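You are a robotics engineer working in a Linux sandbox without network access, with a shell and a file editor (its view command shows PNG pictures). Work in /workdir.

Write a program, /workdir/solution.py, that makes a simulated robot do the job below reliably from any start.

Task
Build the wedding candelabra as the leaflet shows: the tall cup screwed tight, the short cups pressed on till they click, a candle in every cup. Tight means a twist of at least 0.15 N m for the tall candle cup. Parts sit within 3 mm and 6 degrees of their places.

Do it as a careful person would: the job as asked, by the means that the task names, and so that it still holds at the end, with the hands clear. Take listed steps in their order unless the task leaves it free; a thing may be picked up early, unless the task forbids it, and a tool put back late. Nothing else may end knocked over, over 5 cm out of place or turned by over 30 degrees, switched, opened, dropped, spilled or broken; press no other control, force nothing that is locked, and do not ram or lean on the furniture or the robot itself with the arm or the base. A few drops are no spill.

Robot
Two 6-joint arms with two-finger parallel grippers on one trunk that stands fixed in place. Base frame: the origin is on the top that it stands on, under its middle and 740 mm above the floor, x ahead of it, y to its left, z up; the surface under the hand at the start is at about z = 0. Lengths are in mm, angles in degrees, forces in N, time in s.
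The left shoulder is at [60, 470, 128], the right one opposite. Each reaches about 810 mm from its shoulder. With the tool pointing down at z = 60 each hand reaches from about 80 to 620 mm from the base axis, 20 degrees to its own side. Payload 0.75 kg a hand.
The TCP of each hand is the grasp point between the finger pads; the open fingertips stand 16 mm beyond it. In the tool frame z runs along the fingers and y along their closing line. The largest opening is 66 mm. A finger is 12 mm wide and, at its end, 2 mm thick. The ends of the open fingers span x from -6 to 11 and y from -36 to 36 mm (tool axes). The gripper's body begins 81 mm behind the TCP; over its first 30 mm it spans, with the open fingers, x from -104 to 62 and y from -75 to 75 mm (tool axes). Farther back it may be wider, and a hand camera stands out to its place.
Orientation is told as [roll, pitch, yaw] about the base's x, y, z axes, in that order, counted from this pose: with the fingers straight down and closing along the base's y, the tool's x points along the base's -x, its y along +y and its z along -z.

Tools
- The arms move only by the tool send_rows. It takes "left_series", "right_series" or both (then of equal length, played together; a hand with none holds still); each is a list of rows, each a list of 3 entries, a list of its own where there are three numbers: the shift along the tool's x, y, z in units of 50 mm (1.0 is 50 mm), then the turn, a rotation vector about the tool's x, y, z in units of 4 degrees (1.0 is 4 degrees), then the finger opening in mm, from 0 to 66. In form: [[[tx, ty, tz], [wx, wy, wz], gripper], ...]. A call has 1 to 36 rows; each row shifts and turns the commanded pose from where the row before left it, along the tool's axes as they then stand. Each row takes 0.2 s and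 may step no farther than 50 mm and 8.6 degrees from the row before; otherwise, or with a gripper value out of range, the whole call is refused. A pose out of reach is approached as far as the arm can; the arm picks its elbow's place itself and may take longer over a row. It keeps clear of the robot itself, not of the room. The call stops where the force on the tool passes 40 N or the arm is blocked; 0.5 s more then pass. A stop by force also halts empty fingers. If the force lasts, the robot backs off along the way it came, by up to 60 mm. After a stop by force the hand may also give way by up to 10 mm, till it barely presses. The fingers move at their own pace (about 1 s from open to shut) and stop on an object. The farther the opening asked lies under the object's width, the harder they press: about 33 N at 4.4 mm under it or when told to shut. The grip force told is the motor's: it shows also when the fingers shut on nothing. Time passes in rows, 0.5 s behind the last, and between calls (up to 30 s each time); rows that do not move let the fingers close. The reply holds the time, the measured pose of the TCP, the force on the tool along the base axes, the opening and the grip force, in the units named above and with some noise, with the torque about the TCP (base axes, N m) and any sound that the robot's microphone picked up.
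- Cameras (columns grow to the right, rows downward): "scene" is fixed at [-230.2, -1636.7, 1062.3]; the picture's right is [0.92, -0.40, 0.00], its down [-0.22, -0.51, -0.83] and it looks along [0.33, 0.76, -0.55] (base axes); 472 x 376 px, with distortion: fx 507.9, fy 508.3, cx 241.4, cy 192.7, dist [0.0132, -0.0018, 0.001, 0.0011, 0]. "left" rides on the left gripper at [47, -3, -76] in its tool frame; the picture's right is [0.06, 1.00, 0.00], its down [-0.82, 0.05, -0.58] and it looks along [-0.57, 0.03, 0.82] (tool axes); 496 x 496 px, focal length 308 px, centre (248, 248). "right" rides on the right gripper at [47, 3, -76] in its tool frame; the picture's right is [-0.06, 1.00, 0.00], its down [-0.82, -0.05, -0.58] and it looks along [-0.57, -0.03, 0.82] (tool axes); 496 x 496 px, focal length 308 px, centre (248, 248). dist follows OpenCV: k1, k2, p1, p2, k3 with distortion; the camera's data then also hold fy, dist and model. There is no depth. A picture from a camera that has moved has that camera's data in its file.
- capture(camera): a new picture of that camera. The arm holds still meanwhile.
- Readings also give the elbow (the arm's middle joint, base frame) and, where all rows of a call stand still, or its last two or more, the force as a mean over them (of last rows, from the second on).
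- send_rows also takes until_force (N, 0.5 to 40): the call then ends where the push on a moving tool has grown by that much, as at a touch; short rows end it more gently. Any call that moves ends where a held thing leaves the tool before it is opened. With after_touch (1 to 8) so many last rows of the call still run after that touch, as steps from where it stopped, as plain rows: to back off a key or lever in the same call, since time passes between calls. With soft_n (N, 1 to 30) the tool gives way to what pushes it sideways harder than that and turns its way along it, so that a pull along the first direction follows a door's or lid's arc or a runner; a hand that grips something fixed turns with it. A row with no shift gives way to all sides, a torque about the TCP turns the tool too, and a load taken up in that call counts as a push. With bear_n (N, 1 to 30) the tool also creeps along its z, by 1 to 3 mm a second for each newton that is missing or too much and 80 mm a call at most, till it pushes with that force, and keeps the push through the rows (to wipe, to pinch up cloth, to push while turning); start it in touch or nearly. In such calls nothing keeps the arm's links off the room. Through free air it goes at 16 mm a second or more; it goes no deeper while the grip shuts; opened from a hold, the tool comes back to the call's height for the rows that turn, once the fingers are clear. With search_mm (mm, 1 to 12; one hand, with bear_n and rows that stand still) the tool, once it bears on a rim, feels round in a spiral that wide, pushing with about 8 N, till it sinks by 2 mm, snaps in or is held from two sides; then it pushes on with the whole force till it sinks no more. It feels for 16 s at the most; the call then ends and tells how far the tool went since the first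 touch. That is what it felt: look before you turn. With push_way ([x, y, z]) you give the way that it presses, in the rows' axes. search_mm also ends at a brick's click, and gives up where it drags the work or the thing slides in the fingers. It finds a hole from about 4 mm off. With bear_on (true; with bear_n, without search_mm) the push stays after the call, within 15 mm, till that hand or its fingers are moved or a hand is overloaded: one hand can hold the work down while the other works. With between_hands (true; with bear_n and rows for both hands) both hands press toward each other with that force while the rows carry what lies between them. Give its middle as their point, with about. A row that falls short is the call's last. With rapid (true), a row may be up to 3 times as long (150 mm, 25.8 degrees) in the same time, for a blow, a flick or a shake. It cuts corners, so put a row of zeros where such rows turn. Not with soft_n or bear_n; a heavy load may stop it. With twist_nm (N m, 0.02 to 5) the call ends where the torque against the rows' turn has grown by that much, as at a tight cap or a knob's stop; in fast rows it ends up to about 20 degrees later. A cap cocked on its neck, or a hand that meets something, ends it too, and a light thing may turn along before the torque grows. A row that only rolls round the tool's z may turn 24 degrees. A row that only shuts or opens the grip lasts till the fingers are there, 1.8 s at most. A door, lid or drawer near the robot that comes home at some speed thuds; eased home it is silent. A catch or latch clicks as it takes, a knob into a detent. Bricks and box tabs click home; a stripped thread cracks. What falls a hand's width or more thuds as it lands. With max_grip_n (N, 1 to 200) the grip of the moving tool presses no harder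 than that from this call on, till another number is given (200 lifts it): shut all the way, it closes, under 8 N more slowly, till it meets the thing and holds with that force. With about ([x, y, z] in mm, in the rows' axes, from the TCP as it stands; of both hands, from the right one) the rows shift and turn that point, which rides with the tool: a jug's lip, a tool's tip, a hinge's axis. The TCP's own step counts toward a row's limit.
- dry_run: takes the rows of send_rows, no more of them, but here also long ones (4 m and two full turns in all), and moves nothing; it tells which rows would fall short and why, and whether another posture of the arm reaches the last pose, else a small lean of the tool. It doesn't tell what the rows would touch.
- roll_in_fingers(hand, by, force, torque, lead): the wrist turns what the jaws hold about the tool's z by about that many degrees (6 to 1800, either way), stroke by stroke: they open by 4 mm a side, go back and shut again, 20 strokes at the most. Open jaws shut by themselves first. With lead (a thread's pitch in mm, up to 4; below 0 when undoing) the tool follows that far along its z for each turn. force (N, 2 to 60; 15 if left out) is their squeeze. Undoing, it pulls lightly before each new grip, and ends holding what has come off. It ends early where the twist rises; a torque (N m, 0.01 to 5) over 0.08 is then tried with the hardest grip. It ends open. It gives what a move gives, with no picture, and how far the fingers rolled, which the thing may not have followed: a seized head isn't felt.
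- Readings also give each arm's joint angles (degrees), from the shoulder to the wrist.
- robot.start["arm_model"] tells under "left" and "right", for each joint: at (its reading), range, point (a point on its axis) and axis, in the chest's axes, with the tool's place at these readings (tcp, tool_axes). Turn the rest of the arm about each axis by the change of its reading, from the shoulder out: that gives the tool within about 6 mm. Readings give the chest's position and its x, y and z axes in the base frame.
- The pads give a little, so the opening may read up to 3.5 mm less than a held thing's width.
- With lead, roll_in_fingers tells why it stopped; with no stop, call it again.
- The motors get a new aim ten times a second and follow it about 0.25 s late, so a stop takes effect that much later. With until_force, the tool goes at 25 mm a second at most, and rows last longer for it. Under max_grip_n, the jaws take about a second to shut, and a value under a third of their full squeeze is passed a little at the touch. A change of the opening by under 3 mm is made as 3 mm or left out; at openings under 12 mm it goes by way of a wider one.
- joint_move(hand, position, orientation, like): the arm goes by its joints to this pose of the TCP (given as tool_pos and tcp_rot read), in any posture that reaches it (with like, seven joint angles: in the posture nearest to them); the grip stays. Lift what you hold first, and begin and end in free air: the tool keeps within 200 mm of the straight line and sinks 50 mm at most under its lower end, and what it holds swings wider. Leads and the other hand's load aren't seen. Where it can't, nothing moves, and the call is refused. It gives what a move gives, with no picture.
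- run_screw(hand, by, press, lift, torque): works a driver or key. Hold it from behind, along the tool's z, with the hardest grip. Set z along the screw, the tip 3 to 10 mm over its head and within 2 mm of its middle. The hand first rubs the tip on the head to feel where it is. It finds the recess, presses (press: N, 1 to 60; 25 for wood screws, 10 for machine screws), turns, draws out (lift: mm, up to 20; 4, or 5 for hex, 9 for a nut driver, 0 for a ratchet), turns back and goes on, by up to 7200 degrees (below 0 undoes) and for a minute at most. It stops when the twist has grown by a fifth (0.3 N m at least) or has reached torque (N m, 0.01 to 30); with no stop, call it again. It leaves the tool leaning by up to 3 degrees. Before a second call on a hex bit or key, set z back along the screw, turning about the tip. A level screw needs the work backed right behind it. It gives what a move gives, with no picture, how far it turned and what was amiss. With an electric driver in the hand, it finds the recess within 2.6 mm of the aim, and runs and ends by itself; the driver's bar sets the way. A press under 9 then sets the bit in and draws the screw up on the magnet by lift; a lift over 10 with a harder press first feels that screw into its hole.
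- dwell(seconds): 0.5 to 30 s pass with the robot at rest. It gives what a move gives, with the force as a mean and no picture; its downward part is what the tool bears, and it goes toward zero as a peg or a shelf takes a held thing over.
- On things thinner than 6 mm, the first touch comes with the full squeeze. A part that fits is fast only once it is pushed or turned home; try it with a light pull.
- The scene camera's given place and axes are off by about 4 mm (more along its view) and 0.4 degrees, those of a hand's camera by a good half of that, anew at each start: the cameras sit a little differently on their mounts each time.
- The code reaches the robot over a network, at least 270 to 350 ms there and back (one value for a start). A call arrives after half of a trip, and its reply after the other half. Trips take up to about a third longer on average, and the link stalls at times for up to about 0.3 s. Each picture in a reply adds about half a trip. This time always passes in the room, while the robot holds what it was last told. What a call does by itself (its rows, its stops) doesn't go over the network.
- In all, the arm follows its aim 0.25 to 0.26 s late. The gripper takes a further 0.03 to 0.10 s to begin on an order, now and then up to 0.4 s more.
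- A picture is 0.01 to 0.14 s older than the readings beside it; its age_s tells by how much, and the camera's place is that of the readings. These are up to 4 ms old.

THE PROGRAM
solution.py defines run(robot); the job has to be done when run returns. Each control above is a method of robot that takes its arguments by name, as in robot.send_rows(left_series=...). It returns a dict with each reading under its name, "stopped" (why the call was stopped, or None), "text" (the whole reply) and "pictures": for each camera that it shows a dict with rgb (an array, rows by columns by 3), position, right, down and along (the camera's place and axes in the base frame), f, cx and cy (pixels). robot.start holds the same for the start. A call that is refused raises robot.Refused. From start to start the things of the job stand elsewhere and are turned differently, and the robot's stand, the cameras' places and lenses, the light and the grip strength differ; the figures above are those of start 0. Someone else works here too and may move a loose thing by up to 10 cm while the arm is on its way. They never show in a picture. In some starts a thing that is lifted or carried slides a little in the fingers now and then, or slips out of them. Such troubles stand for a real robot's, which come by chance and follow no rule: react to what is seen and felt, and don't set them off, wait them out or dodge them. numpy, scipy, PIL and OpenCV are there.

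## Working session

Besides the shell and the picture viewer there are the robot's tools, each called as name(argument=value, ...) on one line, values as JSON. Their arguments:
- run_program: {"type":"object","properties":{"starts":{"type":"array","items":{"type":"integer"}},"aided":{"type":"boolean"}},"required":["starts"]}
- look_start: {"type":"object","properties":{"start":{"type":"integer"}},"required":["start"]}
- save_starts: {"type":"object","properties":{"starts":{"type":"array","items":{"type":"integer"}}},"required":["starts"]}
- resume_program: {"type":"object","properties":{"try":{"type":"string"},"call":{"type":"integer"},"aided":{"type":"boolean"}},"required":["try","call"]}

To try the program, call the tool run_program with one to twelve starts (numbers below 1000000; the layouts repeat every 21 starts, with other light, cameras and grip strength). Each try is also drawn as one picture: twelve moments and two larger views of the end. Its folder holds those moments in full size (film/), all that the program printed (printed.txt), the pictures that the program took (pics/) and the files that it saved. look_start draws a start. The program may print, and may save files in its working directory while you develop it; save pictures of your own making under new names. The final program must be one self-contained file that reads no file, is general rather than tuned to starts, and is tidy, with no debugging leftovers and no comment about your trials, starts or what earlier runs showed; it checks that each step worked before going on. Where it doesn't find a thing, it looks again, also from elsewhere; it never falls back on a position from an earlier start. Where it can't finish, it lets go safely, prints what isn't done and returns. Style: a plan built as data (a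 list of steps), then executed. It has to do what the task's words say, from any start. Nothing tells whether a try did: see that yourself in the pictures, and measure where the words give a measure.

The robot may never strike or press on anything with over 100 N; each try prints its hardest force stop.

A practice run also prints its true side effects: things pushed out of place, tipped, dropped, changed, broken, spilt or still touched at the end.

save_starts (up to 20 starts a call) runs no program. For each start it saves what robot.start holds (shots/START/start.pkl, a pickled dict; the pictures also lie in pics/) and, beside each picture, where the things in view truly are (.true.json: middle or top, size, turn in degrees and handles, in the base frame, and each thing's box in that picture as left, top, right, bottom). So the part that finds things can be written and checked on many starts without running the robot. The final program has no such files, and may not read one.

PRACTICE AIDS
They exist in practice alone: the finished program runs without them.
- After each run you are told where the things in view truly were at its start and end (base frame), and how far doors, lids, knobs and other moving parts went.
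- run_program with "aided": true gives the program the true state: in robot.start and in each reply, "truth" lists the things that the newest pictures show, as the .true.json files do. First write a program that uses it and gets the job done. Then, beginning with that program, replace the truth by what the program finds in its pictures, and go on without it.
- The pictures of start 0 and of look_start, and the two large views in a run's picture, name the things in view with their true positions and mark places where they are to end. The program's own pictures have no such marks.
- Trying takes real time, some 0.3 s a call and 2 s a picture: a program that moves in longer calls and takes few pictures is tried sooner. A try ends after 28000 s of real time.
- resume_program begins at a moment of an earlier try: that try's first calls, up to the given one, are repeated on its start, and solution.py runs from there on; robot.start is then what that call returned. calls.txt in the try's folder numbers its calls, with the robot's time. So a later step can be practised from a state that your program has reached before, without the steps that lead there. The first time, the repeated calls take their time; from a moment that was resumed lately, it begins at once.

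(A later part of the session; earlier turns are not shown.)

```bash
cd /workdir && awk '/^STEP 16/{p=1} p' runs/023_start12/log.txt | awk '/sight_seat/{p=1} p' | sed -E 's/ n1 at//; s/gap//' | cut -c1-170 | head -62
```

```text
>> sight_seat 
#1378 look ('ner candle', [446.0, 146.0, 95.0], -98.0, 0) ('drip dish', [338.0, -45.0, 118.0], -43.0, 0) ('ner candle', [338.0, -46.0, 189.0], -102.0, 0)
   fit215 candle q0.84 d [ 1.4 -0.0  1.0 -0.0  0.1  0.1] at [446.4 147.1  52.3] lean 0.1 yaw -40.9
   fit216 candle q0.74 d [-2.5 -0.2 -4.5 -0.2 -0.3  0.1] at [446.7 147.0  59.0] lean 0.4 yaw -40.8
#1379 l n36 at [185.1 -79.0 176.2] miss [-0.6  0.1 -2.5] F [ 8.2 -0.8  2.1] S0.1  17.6   
#1380 l [185.0 -79.0 176.0] miss [-0.6  0.0 -2.7] F [ 8.5 -0.7  2.0] S-0.2  17.6   
#1381 look ('ner candle', [184.0, -80.0, 219.0], -129.0, 0) ('drip dish', [249.0, -127.0, 118.0], -10.0, 0) ('ble plinth', [334.0, -131.0, 58.0], -93.0, 0)
   fit217 candle q0.77 d [-0.4 -0.0 -0.6 -0.0 -0.1  0.1] at [185.2 -79.0 176.7] lean 0.4 yaw -71.8
   fit218 candle q0.76 d [-5.4 -0.1 -7.6 -0.1 -0.5  0.0] at [185.3 -79.3 185.1] lean 0.1 yaw -71.7
#1382 l n7 at [271.0 -51.1 177.2] miss [ 2.1  0.3 -2.3] F [ 8.8 -0.7  1.7] S-0.4  17.6   
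#1383 look ('ner candle', [270.0, -52.0, 219.0], -128.0, 0) ('ner candle', [338.0, -46.0, 189.0], -102.0, 0) ('candle cup', [338.0, -46.0, 136.0], 83.0, 0)
   fit219 candle q0.64 d [ 0.0  0.0 -0.2  0.0  0.1 -0.1] at [270.9 -50.7 177.3] lean 0.4 yaw -71.4
   fit220 candle q0.65 d [ 2.4  0.1  3.5  0.1  0.8 -0.1] at [270.7 -50.3 173.0] lean 0.9 yaw -71.5
#1384 l n6 at [ 249.2 -123.6  185.3] miss [-1.8  0.4  5.7] F [-10.0   0.2  -5.1] S-2.8  17.6   
#1385 look ('drip dish', [249.0, -127.0, 118.0], -10.0, 0) ('ner candle', [248.0, -124.0, 227.0], -129.0, 1) ('ble plinth', [334.0, -131.0, 58.0], -93.0, 0)
   fit221 candle q0.67 d [-0.1 -0.0  0.1 -0.0 -0.1  0.1] at [ 249.7 -124.0  185.1] lean 0.4 yaw -71.5
   fit222 candle q0.65 d [-4.9 -0.2 -6.7 -0.2 -0.7  0.1] at [ 249.9 -124.4  193.4] lean 1.1 yaw -71.4
   fit223 short cup q0.80 d [ 0.4  0.5 -0.1  0.0 -0.0 -0.0] at [ 249.8 -125.1  115.9] lean 0.0 yaw -1.6
>> insert candle [ 249.8 -125.1  132.6] held [49.7  0.8 60.0 -0.3 37.7  1.1]
#1386 l [ 250.8 -124.6  181.3] miss [-0.2  1.1  6.0] F [ 8.6 -0.7  2.9] S0.9  17.6   
#1387 l [ 251.2 -124.8  168.4] miss [ 0.1  1.4 -2.7] F [10.0 -0.5  3.1] S1.0  17.6   
#1388 l [ 251.3 -124.6  163.5] miss [-0.0  1.6 -3.5] F [11.5 -0.7  4.0] S1.8  17.6   
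#1389 l [ 250.9 -125.3  162.3] miss [ 0.5  0.9 -0.5] F [11.0 -0.7  3.5] S1.4  17.6   
#1390 l [ 250.8 -125.2  155.7] miss [ 0.4  0.9 -2.9] F [11.4  0.6  2.4] S0.3  17.6   
#1391 l [ 250.0 -125.3  154.1] miss [ 0.3  0.1 -4.5] F [-0.2  0.1 -1.9] S-1.7  17.6   
#1392 l [ 250.0 -125.5  153.8] miss [ 0.4  0.0 -4.9] F [ 4.7 -0.8  2.7] S1.8  17.6   
#1393 l [ 249.9 -124.9  153.2] miss [-0.1  0.1 -5.5] F [-9.1 -0.8 -4.1] S-2.3  17.6   
#1394 l [ 250.0 -125.2  153.2] miss [ 0.1  0.1 -5.5] F [-0.2 -0.5  1.1] S0.9  17.6   
#1395 l [ 251.2 -125.2  151.8] miss [ 0.5  1.2 -6.9] F [-5.3  0.2 -1.0] S-0.1  17.6   
#1396 l [ 250.7 -124.7  149.3] miss [-0.1  0.9 -9.4] F [-2.6 -0.6 -0.7] S-0.3  17.6   
#1397 l [ 250.9 -126.1  146.4] miss [1.3 0.7 1.1] F [11.0  0.1  4.3] S2.5  17.6   
#1398 l [ 251.1 -125.5  146.1] miss [0.8 1.1 4.8] F [10.1  0.5  4.8] S3.1  17.6   
#1399 l [ 251.0 -125.4  146.2] miss [0.6 1.0 6.9] F [10.1 -0.2  5.4] S3.6  17.6   
#1400 l [ 250.9 -125.7  146.2] miss [0.9 0.8 8.9] F [7.6 0.4 4.7] S3.2  17.6   
#1401 l [ 251.1 -126.3  146.1] miss [ 1.5  0.9 10.8] F [8.8 0.7 8.1] S6.5  17.6   
#1402 l [ 250.2 -125.0  157.2] miss [-0.0  0.4  5.1] F [-8.5  0.4 -3.0] S-1.4  17.6   
#1403 l [ 250.2 -125.0  157.5] miss [-0.0  0.4  4.3] F [-8.7  0.2 -3.3] S-1.7  17.6   
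#1404 l [ 249.9 -124.4  150.6] miss [-0.6  0.3  1.4] F [10.0 -0.4  2.7] S1.0  17.6   
#1405 l [ 249.9 -124.1  146.5] miss [-0.9  0.3  1.3] F [11.0  1.1  4.6] S2.9  17.6   
#1406 l [ 250.0 -124.3  146.5] miss [-0.7  0.4  5.3] F [ 9.8 -0.0  5.5] S3.7  17.6   
#1407 l [ 250.0 -124.4  146.5] miss [-0.6  0.4  7.3] F [ 9.7 -0.3  5.0] S3.2  17.6   
#1408 l [ 250.2 -124.7  146.5] miss [-0.3  0.4  9.3] F [9.8 0.3 5.7] S3.9  17.6   
#1409 l [ 250.1 -124.8  146.3] miss [-0.2  0.4 11.1] F [9.6 1.1 7.2] S5.5  17.6   
#1410 l [ 250.1 -124.8  146.3] miss [-0.2  0.3 13.1] F [ 9.6 -0.9  7.5] S5.8  17.6   
#1411 l [ 250.3 -125.6  146.2] miss [ 0.6  0.3 15.0] F [8.1 0.1 7.2] S5.6  17.6   
#1412 l [ 250.5 -126.1  146.2] miss [ 1.1  0.3 17.0] F [8.8 1.0 8.1] S6.5  17.6   
#1413 l [ 249.7 -123.5  157.4] miss [-1.5  0.3  5.2] F [-9.0 -0.9 -3.5] S-1.8  17.6   
#1414 l [ 250.9 -125.1  157.5] miss [0.3 1.0 5.3] F [ 7.2 -0.1  3.4] S1.8  17.6   
#1415 l [ 250.9 -124.9  156.1] miss [0.2 1.1 3.9] F [ 6.9 -1.1  2.9] S1.6  17.6   
#1416 l [ 251.3 -124.6  153.8] miss [-0.0  1.5  1.6] F [ 8.6 -0.5  1.9] S0.4  17.6   
#1417 l [ 250.7 -122.9  156.6] miss [-2.4 -0.2  6.8] F [-9.4 -0.7 -3.2] S-1.4  17.6   
#1418 l [ 251.1 -123.3  153.2] miss [-1.8  0.0  7.4] F [ 6.2 -0.6  2.3] S1.2  17.6   
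#1419 l [ 251.1 -123.9  146.3] miss [-1.3 -0.2  4.5] F [ 9.6 -0.1  5.4] S3.7  17.6   
#1420 l [ 251.4 -124.5  146.3] miss [-0.6 -0.0  8.5] F [ 8.9 -1.0  6.4] S4.7  17.6   
#1421 l [ 251.7 -125.3  146.2] miss [ 0.2  0.0 10.4] F [ 8.3 -1.0  7.5] S5.9  17.6   
#1422 l [ 251.8 -125.3  146.2] miss [ 0.2  0.1 12.4] F [ 7.8 -1.4  6.5] S5.0  17.6   
#1423 l [ 251.7 -125.3  146.2] miss [ 0.2  0.0 14.4] F [ 8.7 -0.5  8.2] S6.7  17.6   
#1424 l [ 249.8 -121.5  157.6] miss [-3.5  1.0  5.4] F [-8.2  0.5 -4.3] S-2.6  17.6   
#1425 l [ 249.7 -122.0  150.1] miss [-3.0  0.8 -2.1] F [ 9.6 -0.4  2.6] S0.9  17.6   
#1426 l [ 249.7 -121.9  149.6] miss [-3.1  0.8 -2.6] F [ 8.0 -0.4  3.2] S1.9  17.6   
#1427 l [ 249.6 -121.9  149.5] miss [-3.2  0.7 -2.7] F [ 5.0 -0.3 -0.1] S-0.9  17.6   
#1428 l [ 250.4 -121.9  149.3] miss [-1.2  0.9  3.8] F [-2.0  0.5  0.3] S0.6  17.6   
```

```bash
cd /workdir; ls; wc -l src/*.py; cat build.py; ls dev; ls runs | tail -30
```

```text
build.py
dev
mont.py
pics
runs
shots
solution.py
src
start0
view
  143 src/10_geometry.py
  177 src/20_shapes.py
  254 src/30_vision.py
  190 src/40_arm.py
  103 src/50_calibration.py
  283 src/60_bench.py
  106 src/70_grips.py
  266 src/80_skills.py
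  190 src/90_plan.py
 1712 total
import glob,sys,base64,zlib
s='\n\n'.join(open(f).read().rstrip()+'\n' for f in sorted(glob.glob('/workdir/src/*.py')))
for t in sys.argv[1:]:
    if t.endswith('.pkl'): s+='\nSTATE=%r\n'%base64.b64encode(zlib.compress(open(t,'rb').read())).decode()
    else: s+='\n\n'+open(f'/workdir/dev/{t}.py').read()
open('/workdir/solution.py','w').write(s);compile(s,'solution.py','exec');print(s.count('\n'),'lines')
SS.pkl
ana.py
base0.py
bench0.pkl
bench1.pkl
bench11.pkl
bench13.pkl
bench16.pkl
bench18.pkl
bench3.pkl
body.py
cal.py
cal0.pkl
cal1.pkl
cal11.pkl
cal13.pkl
cal16.pkl
cal18.pkl
cal3.pkl
det0.py
det1.py
det2.py
dig.py
drift.py
drift2.py
exp1.py
exp2.py
fing.py
fitk.py
fric.py
gfit.py
ins.py
kin0.py
lag.py
lag2.py
lay.py
load.py
m1.py
obs.py
off.py
plan0.py
prof.py
raw.py
rect.py
show.py
stiff.py
stiff2.py
sub.py
sv.py
tail_all.py
tail_dev.py
tail_drift.py
tail_dry.py
tail_fric.py
tail_pre.py
tail_ring.py
tail_servo.py
tail_survey.py
tail_t1.py
tail_tw.py
truepose.py
v1.py
v2.py
019_start4
019_start5
019_start6
019_start7
020_start7
021_start7
022_start10
022_start2
022_start4
022_start5
022_start6
022_start7
022_start8
022_start9
023_start11
023_start12
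023_start13
023_start14
023_start15
023_start16
023_start17
023_start18
023_start19
023_start4
023_start5
023_start8
024_start11
025_start11
026_start11
027_start11
```

```bash
cd /workdir; cat src/10_geometry.py src/20_shapes.py
```

```text
"""Builds the wedding candelabra as its leaflet shows.

Each arm first calibrates itself against the plinth and the drip dishes. The parts are then found in the hand
cameras' pictures and measured by fitting their known shapes to the edges seen: on the table, in the fingers,
and in their places. Lengths are in mm, angles in degrees (joint angles in radians), poses are 4x4 matrices.
"""
from contextlib import suppress
from dataclasses import dataclass
from itertools import product
from typing import Callable

import cv2
import numpy as np
from scipy import ndimage
from scipy.spatial.transform import Rotation


class Trouble(Exception):
    """A step did not work; the message says what was seen or felt."""


# ---------------------------------------------------------------- poses and kinematics

def shift(x=0.0, y=0.0, z=0.0):
    x, y, z = np.broadcast_arrays(x, y, z)
    pose = np.tile(np.eye(4), x.shape + (1, 1))
    pose[..., :3, 3] = np.stack([x, y, z], -1)
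    return pose


def turn(axis, degrees):
    angle = np.radians(degrees)
    i, j = {"x": (1, 2), "y": (2, 0), "z": (0, 1)}[axis]
    pose = np.tile(np.eye(4), np.shape(angle) + (1, 1))
    pose[..., i, i] = pose[..., j, j] = np.cos(angle)
    pose[..., j, i] = np.sin(angle)
    pose[..., i, j] = -np.sin(angle)
    return pose


def twist(values):
    """The pose given by a shift (three numbers) and a rotation vector (three more)."""
    pose = shift(*values[:3])
    pose[:3, :3] = Rotation.from_rotvec(values[3:], degrees=True).as_matrix()
    return pose


def untwist(pose):
    return np.r_[pose[:3, 3], Rotation.from_matrix(pose[:3, :3]).as_rotvec(degrees=True)]


def apply(pose, points):
    return np.asarray(points, float) @ pose[:3, :3].T + pose[:3, 3]


def norm(vectors):
    return np.linalg.norm(vectors, axis=-1)


def wrap(degrees, period=360.0):
    return (degrees + period / 2) % period - period / 2


def yaw_of(pose):
    return np.degrees(np.arctan2(pose[1, 0], pose[0, 0]))


def lean_of(pose):
    return np.degrees(np.arccos(np.clip(pose[2, 2], -1, 1)))


def squared(pose, like):
    """The pose on the table under a square thing, turned by quarters to be as like the other as it can."""
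    return shift(*pose[:2, 3]) @ turn("z", yaw_of(like) + wrap(yaw_of(pose) - yaw_of(like), 90))


def tool_axes(azimuth, tilt=0.0):
    """Fingers down, camera looking along the azimuth, fingertips tilted forward."""
    return turn("z", azimuth) @ turn("y", 180.0 - np.asarray(tilt))


inv = np.linalg.inv
SHOULDER = {"right": np.array([60.0, -470.0, 128.0]), "left": np.array([60.0, 470.0, 128.0])}
UPPER_ARM, ELBOW_OFFSET, FOREARM, HAND = 300.0, 60.0, 300.0, 199.7
JOINT_MIN = np.radians([-150, -55, 32, -110, 16, -150])
JOINT_MAX = np.radians([150, 72, 165, 110, 121, 150])


def forward(side, joints):
    q = np.moveaxis(np.degrees(joints), -1, 0)
    return (shift(*SHOULDER[side]) @ turn("z", q[0]) @ turn("y", q[1]) @ shift(ELBOW_OFFSET, 0, UPPER_ARM)
            @ turn("y", q[2]) @ shift(z=FOREARM) @ turn("z", q[3]) @ turn("y", q[4]) @ turn("z", q[5])
            @ shift(z=HAND))


def inverse(side, pose):
    """Joint angles with the elbow up; for a pose out of reach, those of the stretched arm."""
    wrist = pose[..., :3, 3] - HAND * pose[..., :3, 2] - SHOULDER[side]
    upper, skew = np.hypot(UPPER_ARM, ELBOW_OFFSET), np.arctan2(ELBOW_OFFSET, UPPER_ARM)
    bend = np.arccos(np.clip((norm(wrist) ** 2 - upper ** 2 - FOREARM ** 2) / (2 * upper * FOREARM), -1, 1))
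    waist = np.arctan2(wrist[..., 1], wrist[..., 0])
    shoulder = (np.arctan2(norm(wrist[..., :2]), wrist[..., 2]) - skew
                - np.arctan2(FOREARM * np.sin(bend), upper + FOREARM * np.cos(bend)))
    m = turn("y", -np.degrees(shoulder + bend + skew)) @ turn("z", -np.degrees(waist)) @ pose
    return np.stack([waist, shoulder, bend + skew, np.arctan2(m[..., 1, 2], m[..., 0, 2]),
                     np.arccos(np.clip(m[..., 2, 2], -1, 1)), np.arctan2(m[..., 2, 1], -m[..., 2, 0])], -1)


def polar(side, pose):
    """Azimuth, radius and height of a tool pose about the shoulder; its yaw from that azimuth, its tilt and roll."""
    x, y = pose[:2, 3] - SHOULDER[side][:2]
    azimuth = np.degrees(np.arctan2(y, x))
    yaw, pitch, roll = Rotation.from_matrix((pose @ tool_axes(0))[:3, :3]).as_euler("ZYX", degrees=True)
    return np.array([azimuth, np.hypot(x, y), pose[2, 3], wrap(yaw - azimuth), -pitch, -roll])


def from_polar(side, values):
    azimuth, radius, z, yaw, tilt, roll = np.moveaxis(np.array(values, float), -1, 0)
    return (shift(*SHOULDER[side][:2]) @ turn("z", azimuth) @ shift(radius, 0, z) @ tool_axes(yaw, tilt)
            @ turn("x", roll))


def sweep(side, start, end, stride, eased=False):
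    """Poses from one set of polar values to another, at most a stride (and a quarter as many degrees) apart."""
    change = end - start
    length = norm([np.radians(change[0]) * max(start[1], end[1]), change[1], change[2]])
    angle = norm([change[0] + change[3], change[4], change[5]])
    count = int(max(length, 4 * angle) / stride * (1.57 if eased else 1)) + 1
    shares = np.arange(1, count + 1) / count
    return from_polar(side, start + np.outer((1 - np.cos(np.pi * shares)) / 2 if eased else shares, change))


def least_squares(residuals, start, spread, noise, rounds=4, expected=None):
    """Robust Gauss-Newton; each unknown is held to its expected value by its spread."""
    x = np.array(start, float)
    expected = np.zeros(len(x)) if expected is None else expected
    for _ in range(rounds):
        r = residuals(x)
        jacobian = np.array([residuals(x + step) - r for step in 1e-3 * np.eye(len(x))]).T / 1e-3
        weight = 0.1 / (noise ** 2 + r ** 2)
        normal = jacobian.T @ (jacobian * weight[:, None]) + np.diag(spread ** -2.0)
        x -= np.linalg.solve(normal, jacobian.T @ (weight * r) + (x - expected) / spread ** 2)
    return x
# ---------------------------------------------------------------- the parts' shapes

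def circle(radius, z, count, phase=0.0):
    angle = np.radians(phase + np.arange(count) * 360.0 / count)
    return np.c_[radius * np.cos(angle), radius * np.sin(angle), np.full(count, float(z))]


class Lathe:
    """A turned solid, given by the corners (radius, height) of its section, counter-clockwise."""

    def __init__(self, *corners):
        self.corners = np.array(corners, float)
        self.steps = np.roll(self.corners, -1, 0) - self.corners
        self.normals = self.steps[:, ::-1] * [1, -1] / norm(self.steps)[:, None]
        section = np.zeros((520, 280), np.uint8)
        cv2.fillPoly(section, [np.int32(self.corners * 4)], 1)
        self.section = cv2.erode(section, np.ones((3, 3))) > 0

    def contains(self, points):
        row, column = np.int32(points[..., 2] * 4), np.int32(norm(points[..., :2]) * 4)
        return self.section[row.clip(0, 519), column.clip(0, 279)] & (row > 0)

    def edges(self, eye):
        """Points on the outlines and sharp rims seen from eye, and the edges' directions there."""
        points, ways = [], []
        for i, ((radius, z), step, normal) in enumerate(zip(self.corners, self.steps, self.normals)):
            if radius > 0:
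                rim = circle(radius, z, int(np.clip(radius * 2.5, 12, 56)))
                sight = np.c_[rim[:, :2] @ eye[:2] / radius - radius, eye[2] - rim[:, 2]]
                before, after = sight @ self.normals[i - 1] > 0, sight @ normal > 0
                rim = rim[(before != after) | (before & (normal @ self.normals[i - 1] < 0.55))]
                points.append(rim)
                ways.append(np.cross([0, 0, 1], rim) / radius)
            count = int(norm(step) / 2.5)
            if count and normal[0] > 0.3:
                r, h = (self.corners[i] + np.outer((np.arange(count) + 0.5) / count, step)).T
                cosine = (r - normal[1] * (eye[2] - h) / normal[0]) / max(norm(eye[:2]), 1e-6)
                r, h, cosine = (values[abs(cosine) < 1] for values in (r, h, cosine))
                for sign in (-1, 1):
                    angle = np.arctan2(eye[1], eye[0]) + sign * np.arccos(cosine)
                    outward = np.c_[np.cos(angle), np.sin(angle)]
                    points.append(np.c_[outward * r[:, None], h])
                    ways.append(np.c_[outward * step[0], np.full(len(h), step[1])] / norm(step))
        return np.vstack(points), np.vstack(ways)


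class Block:
    """A square prism. Its edges are those of its top, and with upright=True its two outlines as well."""

    def __init__(self, half, bottom, top, count, upright=False):
        self.half, self.bottom, self.top, self.count, self.upright = half, bottom, top, count, upright

    def contains(self, points):
        z = points[..., 2]
        return (abs(points[..., :2]).max(-1) < self.half - 0.3) & (z > self.bottom) & (z < self.top - 0.3)

    def edges(self, eye):
        points, ways = [], []
        along = np.linspace(-0.85, 0.85, self.count)
        for quarter in turn("z", np.arange(4) * 90.0):
            points.append(apply(quarter, [(self.half, self.half * s, self.top) for s in along]))
            ways.append(np.tile(quarter[:3, 1], (self.count, 1)))
            x, y, _ = apply(quarter.T, eye)
            if self.upright and (x > self.half) != (y > self.half):
                heights = np.arange(self.bottom + 4, self.top, 3.0)
                points.append(apply(quarter, [(self.half, self.half, z) for z in heights]))
                ways.append(np.tile([0, 0, 1.0], (len(heights), 1)))
        return np.vstack(points), np.vstack(ways)


@dataclass(eq=False)
class Shape:
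    name: str
    solids: list            # (solid, its place in the part)
    bulk: list              # (x, y, radius, top): upright cylinders that enclose the part
    marks: list = ()        # (colour, points, weight): the colours by which it is spotted
    period: float = 0.0     # the turn after which it looks the same; 0 for a round part
    width: float = 0.0      # where the fingers hold it
    grip_height: float = 0.0
    core: float = np.inf    # seen from close by, only the edges this near its axis are true to the model

    @property
    def height(self):
        return max(top for *_, top in self.bulk)

    @property
    def underside(self):
        return np.vstack([circle(r, 0, int(r / 3) + 1) + (x, y, 0)
                          for x, y, radius, _ in self.bulk for r in np.arange(radius, 0, -15)])

    def hides(self, points, eye):
        """Which of the points lie behind the part, seen from eye."""
        rays = (eye - points) / norm(eye - points)[:, None]
        probes = points[:, None] + rays[:, None] * np.r_[1.2:12:1.2, 12:130:2.5][:, None]
        return np.any([solid.contains(probes - place).any(1) for solid, place in self.solids], 0)

    def edges(self, eye):
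        found = [solid.edges(eye - place) for solid, place in self.solids]
        points = np.vstack([points + place for (points, _), (_, place) in zip(found, self.solids)])
        seen = ~self.hides(points, eye) & ((norm(eye) > 220) | (norm(points[:, :2]) < self.core))
        return points[seen], np.vstack([ways for _, ways in found])[seen]


def round_part(name, section, width, grip_height, marks):
    solid = Lathe(*section)
    return Shape(name, [(solid, MIDDLE)], [(0, 0, *solid.corners.max(0))], marks, 0, width, grip_height)


def brass_marks(*heights):
    return [("brass", circle(6, z, 4), 1 / len(heights)) for z in heights]


MIDDLE = np.zeros(3)
ARM_ENDS = circle(85, 0, 4)
ROSES = circle(48, 0, 8)
PLINTH_TOP, DOME_TOP, POST_TOP, STUD_TOP = 24.0, 34.0, 104.0, 117.0
PAN_TOP, STEP_TOP, PIN_TOP = 21.0, 26.0, 38.0

SLAB = Shape("plinth", [(Block(64.7, 0, 22, 14), MIDDLE)],
             [(0, 0, 22, DOME_TOP), (0, 0, 5, STUD_TOP)] + [(x, y, 46, 23) for x, y, _ in circle(46, 0, 4, 45)],
             [("white", np.r_[circle(55, 22, 4), circle(77, 22, 4, 45), circle(60, 22, 8, 22.5)], 0.8),
              ("white", np.r_[circle(77, 22, 4), circle(84, 22, 8, 22.5)], -0.8),
              ("brass", circle(13, 28, 6), 0.3)], period=90)
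POST = Shape("post", [(Lathe((0, 22), (22, 22), (22, 26), (15, 32), (9, DOME_TOP), (0, DOME_TOP)), MIDDLE),
                      (Block(4.5, DOME_TOP, POST_TOP, 3, upright=True), MIDDLE),
                      (Lathe((0, POST_TOP), (3, POST_TOP), (3, 116), (2.2, STUD_TOP), (0, STUD_TOP)), MIDDLE)],
             [(0, 0, 6.5, STUD_TOP)], period=90)
ROSE = Lathe((0, 12), (6, 13), (12, 21), (14, 30), (12.5, 35), (8, 38), (0, 39))
RING = Shape("rose ring", [(Lathe((22.7, 0), (57, 0), (57, 8), (22.7, 8)), MIDDLE)] + [(ROSE, p) for p in ROSES],
             [(0, 0, 71, 16)] + [(x, y, 14, 39) for x, y, _ in ROSES],
             [("pink", np.vstack([circle(8, 32, 5) + p for p in ROSES[::2]]), 0.7), ("green", circle(28, 8, 8), 0.4)],
             period=90, width=28, grip_height=32, core=25)
ARM_END = Shape("arm's end", [(Lathe((0, 18), (11.7, 18), (11.9, PAN_TOP), (7, PAN_TOP), (7, STEP_TOP), (4, STEP_TOP),
                                     (4, 36), (2.7, PIN_TOP), (0, PIN_TOP)), MIDDLE)], [(0, 0, 12.5, PIN_TOP)])
CROSSPIECE = Shape("crosspiece",
                   [(Lathe((0, 0), (15, 0), (15, 14), (0, 14)), MIDDLE), (Block(4.9, 14, 14, 4), MIDDLE)]
                   + [(ARM_END.solids[0][0], p) for p in ARM_ENDS],
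                   [(0, 0, 15, 14)] + [(x, y, 12.5, PIN_TOP) for x, y, _ in ARM_ENDS]
                   + [(x, y, 5, 18) for r in (24, 38, 52, 66) for x, y, _ in circle(r, 0, 4)],
                   [("brass", circle(10, 12, 4, 45), 0.25), ("brass", np.r_[circle(30, 8, 4), circle(55, 8, 4)], 0.3),
                    ("brass", np.r_[circle(79, 21, 4), circle(91, 21, 4)], 0.55)], period=90, width=30, grip_height=16)
COLUMN = round_part("column", [(7, 0), (14, 0), (13.7, 3), (9.5, 7), (9.5, 12), (14.6, 19), (16.4, 27), (14.5, 36),
                               (9, 45), (13.8, 51), (14.4, 55.7), (7.4, 55.8)], 33, 36, brass_marks(12, 27, 39))
TALL_CUP = round_part("tall cup", [(0, 0), (11.4, 0), (11.4, 3), (8.8, 6), (8.8, 31), (14, 36), (14.1, 57.3),
                                   (15.5, 58.3), (15.6, 59.7), (12.4, 59.7), (11.3, 56), (11, 38), (0, 38)], 31, 53,
                      brass_marks(12, 33, 48))
SHORT_CUP = round_part("short cup", [(0, 0), (11.7, 0), (11.7, 3), (8.5, 6), (8.5, 11), (14.1, 15.3), (14.2, 36.3),
                                     (15.5, 37.3), (15.6, 38.7), (12.4, 38.7), (11.3, 35), (11, 17), (0, 17)], 31, 32,
                       brass_marks(12, 21, 33))
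DISH = round_part("drip dish", [(8.5, 0.7), (12, 0), (25.4, 2.2), (27.1, 12.8), (24.2, 12.7), (24.2, 4), (7.2, 3.7)],
                  54, 18, [("white", circle(18, 8, 8), 1.0), ("white", circle(36, 8, 8), -0.8)])
CANDLE = round_part("candle", [(0, 0), (10.6, 0), (10.4, 91.5), (9, 100.5), (3.4, 109), (0, 109)], 21, 75,
                    [("wax", circle(3, z, 4), 0.34) for z in (37, 62, 87)]
                    + [("wax", circle(25, z, 8), -0.3) for z in (37, 62, 87)])
RACK_FLOOR = 8.0
RACK = Shape("candle rack", [(Block(25, 0, 30, 2), np.array([x, 0.0, 0.0])) for x in range(-100, 101, 50)],
             [(x, 0, 29, 30) for x in range(-100, 101, 25)], period=180)


@dataclass(eq=False)
class Thing:
    shape: Shape
    pose: np.ndarray        # in the base frame; while it is held, in the tool's frame
    placed: bool = False

    @property
    def xy(self):
        return self.pose[:2, 3]

    @property
    def bulk(self):
        """Cylinders (x, y, radius, top) that stand on the table and enclose the thing."""
        x, y, radius, top = np.transpose(self.shape.bulk)
        lean = np.sin(np.radians(lean_of(self.pose)))
        shares = np.linspace(0, 1, 2 + int(lean * self.shape.height / 12)) if lean > 0.1 else [1]
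        ends = [apply(self.pose, np.c_[x, y, top * share]) for share in shares]
        return np.vstack([np.c_[end[:, :2], radius, end[:, 2] + radius * lean] for end in ends])
```

```bash
cd /workdir; cat src/40_arm.py
```

```text
# ---------------------------------------------------------------- the arms

OPEN = 66.0
ROW_GRAIN = np.array([0.1, 0.1, 0.1, 0.01, 0.01, 0.01])     # the robot rounds each row to this
WAIST, LIFT, ELBOW, WRIST, ROLL = 0, 1, 2, 4, 5
# how far each joint stays behind its command: under the arm's weight, and for friction
SAG, FRICTION = np.radians([0, -1.82, -0.69, 0, -4.0, 0]), np.radians([0.22, 0.78, 0.48, 0.21, 0.26, 0.23])


def weight_on(joints, push=0.0):
    """The torque (kg m) that the arm's weight puts on each joint, while the tool pushes down on something."""
    _, shoulder, elbow, _, wrist, _ = np.moveaxis(joints, -1, 0)
    borne = push / 9810
    hand = (0.09 - borne * HAND) * np.sin(shoulder + elbow + wrist)
    forearm = (0.42 - borne * FOREARM) * np.sin(shoulder + elbow) + hand
    upper_arm = (0.13 - borne * ELBOW_OFFSET) * np.cos(shoulder) + (0.66 - borne * UPPER_ARM) * np.sin(shoulder) + forearm
    return np.stack([0 * hand, upper_arm, forearm, 0 * hand, hand, 0 * hand], -1)


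class Arm:
    """One arm. All poses given to it and taken from it are true ones, corrected by its calibration."""

    # joint offsets, shift and lean of the foot, shift and turn of the camera, give of shoulder, elbow and wrist
    ERROR_SPREAD = np.array([2.0] * 6 + [4, 4, 4, 0.3, 0.3] + [2, 2, 3, 0.25, 0.25, 0.25] + [0.5, 0.5, 1.0])

    def __init__(self, robot, side):
        self.robot, self.side, self.reply = robot, side, robot.start
        self.errors = np.zeros(len(self.ERROR_SPREAD))
        self.opening, self.held, self.clicked, self.failed = OPEN, None, False, []
        self.camera_bias = shift(*((self.reading @ mount_of(side))[:3, 3] - robot.start["pictures"][side]["position"]))
        self.anchor()

    # ---- where it is

    @property
    def reading(self):
        roll, pitch, yaw = self.reply[self.side + "_tcp_rot"]
        axes = turn("z", yaw) @ turn("y", pitch) @ turn("x", roll) @ tool_axes(0)
        return shift(*self.reply[self.side + "_tool_pos"]) @ axes

    @property
    def gap(self):
        return self.reply[self.side + "_finger_gap"]

    @property
    def joints(self):
        return inverse(self.side, self.reading)

    @property
    def pose(self):
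        return self.true_pose(self.joints)

    @property
    def mount(self):
        return shift(*self.errors[11:14]) @ mount_of(self.side) @ twist(np.r_[MIDDLE, self.errors[14:17]])

    @property
    def support(self):
        """The upward force on the tool, from the shoulder's torque; it includes that joint's friction."""
        lever = (self.reading[:3, 3] - SHOULDER[self.side]) / 1000
        torque = np.cross(lever, self.reply[self.side + "_contact_force"]) + self.reply[self.side + "_moment"]
        return (torque[0] * lever[1] - torque[1] * lever[0]) / (lever[:2] @ lever[:2])

    @property
    def twisting(self):
        """The torque with which the tool turns clockwise, seen from above; it includes the last joint's friction."""
        return self.reply[self.side + "_moment"][2]

    def deflection(self, joints):
        """How far the joints truly are from their readings, in radians."""
        return np.radians(self.errors[:6] + weight_on(joints) * np.insert(self.errors[17:], [0, 2, 3], 0))

    def foot(self):
        shoulder = shift(*SHOULDER[self.side])
        return shoulder @ twist(np.r_[self.errors[6:11], 0]) @ inv(shoulder)

    def true_pose(self, joints):
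        return self.foot() @ forward(self.side, joints + self.deflection(joints))

    def joints_for(self, pose):
        """The joint readings at which the tool truly has this pose."""
        true = inverse(self.side, inv(self.foot()) @ pose)
        return true - self.deflection(true - self.deflection(true))

    def reaches(self, poses):
        joints = self.joints_for(poses)
        return ((joints > JOINT_MIN) & (joints < JOINT_MAX)).all(-1)

    def clears_foot(self, poses):
        """Whether the hand stays off the arm's own foot; upright and unturned it can come nearest."""
        tilt, spin = np.degrees(np.arccos(-poses[..., 2, 2].clip(-1, 1))), np.degrees(self.joints_for(poses)[..., 5])
        nearest = np.minimum(132 + 0.9 * abs(spin) + 4 * tilt, 188 + tilt) + 10 * (poses[..., 2, 3] < 40)
        return (poses[..., 2, 3] > 110) | (norm(poses[..., :2, 3] - SHOULDER[self.side][:2]) > nearest)

    def miss(self, point=MIDDLE):
        """How far a point that rides with the tool is from where the goal would have it."""
        return apply(self.pose, point) - apply(self.goal, point)

    def grips(self, shape):
        return -6 < self.gap - shape.width < 3.5

    def look(self):
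        return View(self, self.robot.capture(camera=self.side)["pictures"][self.side])

    # ---- moving it

    def call(self, control, **arguments):
        try:
            self.reply = getattr(self.robot, control)(**arguments)
        except self.robot.Refused as refusal:
            self.command = self.reading
            raise Trouble(f"the robot refuses: {refusal}") from refusal
        self.clicked |= any(sound in self.reply["text"] for sound in ("snap", "click"))
        return self.reply["text"]

    def anchor(self):
        """Makes the commanded pose known again, and such that the arm stays where it is."""
        self.goal, self.aim, self.heading, self.lag = self.pose, self.joints, np.zeros(6), np.zeros(6)
        self.command = forward(self.side, self.aim + SAG * weight_on(self.aim))
        angles = Rotation.from_matrix((self.command @ tool_axes(0))[:3, :3]).as_euler("xyz", degrees=True)
        self.call("joint_move", hand=self.side, position=self.command[:3, 3].tolist(), orientation=angles.tolist(),
                  like=self.reply[self.side + "_joint angles"])

    def send(self, commands, **options):
        """Plays commanded poses, in as many rows as they need."""
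        rows = []
        for command in commands:
            step = untwist(inv(self.command) @ command)
            for left in range(int(max(norm(step[:3]) / 48, norm(step[3:]) / 8.4)) + 1, 0, -1):
                rows.append(np.round(untwist(inv(self.command) @ command) / left / ROW_GRAIN) * ROW_GRAIN)
                self.command = self.command @ twist(rows[-1])
        rows = [[(row[:3] / 50).tolist(), (row[3:] / 4).tolist(), self.opening] for row in rows]
        for first in range(0, len(rows), 36):
            text = self.call("send_rows", **{self.side + "_series": rows[first:first + 36]}, **options)
            short = self.reply["stopped"] or ("out of reach" if "out of reach" in text else None)
            if short:
                self.anchor()
                if "twist_nm" in options and "torque grew" in short:
                    return
                raise Trouble(f"the {self.side} arm stopped short: {short}")

    def drive(self, aims, push=0.0, **options):
        """Takes the joints through the aims, leading each by its sag and, the way it turns, by its friction."""
        commands = []
        for aim in aims:
            turning = abs(aim - self.aim) > 0.0008
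            self.heading = np.where(turning, np.sign(aim - self.aim), self.heading)
            self.aim = np.where(turning, aim, self.aim)
            commands.append(aim + SAG * weight_on(aim, push) + FRICTION * self.heading + self.lag)
        self.send(forward(self.side, np.array(commands)), **options)

    def follow(self, poses):
        self.goal = poses[-1]
        self.drive(self.joints_for(np.array(poses)))

    def learn(self, gain=0.5, joints=(LIFT, ELBOW, WRIST)):
        """Adds a share of the joints' present miss to their lead."""
        self.lag = (self.lag + gain * (self.aim - self.joints) * np.isin(range(6), joints)).clip(-0.03, 0.03)

    def slope(self, joint, point):
        """How a point that rides with the tool moves for a radian of one joint."""
        return (apply(self.true_pose(self.joints + 1e-4 * np.eye(6)[joint]), point) - apply(self.pose, point)) / 1e-4

    def turn_only(self, turns):
        """Turns some joints, {joint: radians}, from where they are, and leaves the others stuck."""
        self.aim, self.heading = self.joints, np.zeros(6)
        self.drive([self.aim + [turns.get(joint, 0.0) for joint in range(6)]])

    def roll_to(self, degrees, **options):
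        """Turns the last joint alone."""
        aims = np.tile(self.aim, (int(abs(degrees - np.degrees(self.aim[ROLL])) / 8.2) + 1, 1))
        aims[:, ROLL] = np.linspace(self.aim[ROLL], np.radians(degrees), len(aims) + 1)[1:]
        self.goal = self.true_pose(aims[-1])
        self.drive(aims, **options)

    def align(self, point, target, tolerance, tries=8):
        """Brings a point that rides with the tool over a target, by the waist and the wrist alone."""
        for _ in range(tries):
            slopes = np.array([self.slope(joint, point)[:2] for joint in (WAIST, WRIST)])
            turns = np.linalg.solve(slopes.T, target - apply(self.pose, point)[:2])
            turns = {joint: np.clip(angle, -0.03, 0.03) for joint, angle, slope in zip((WAIST, WRIST), turns, slopes)
                     if abs(angle) * norm(slope) > tolerance}
            if not turns:
                return
            self.turn_only(turns)
            self.learn(0.5, list(turns))

    def set_fingers(self, opening, force=None):
        self.opening = float(np.clip(opening, 0, OPEN))
        self.send([self.command], **({"max_grip_n": force} if force else {}))
```

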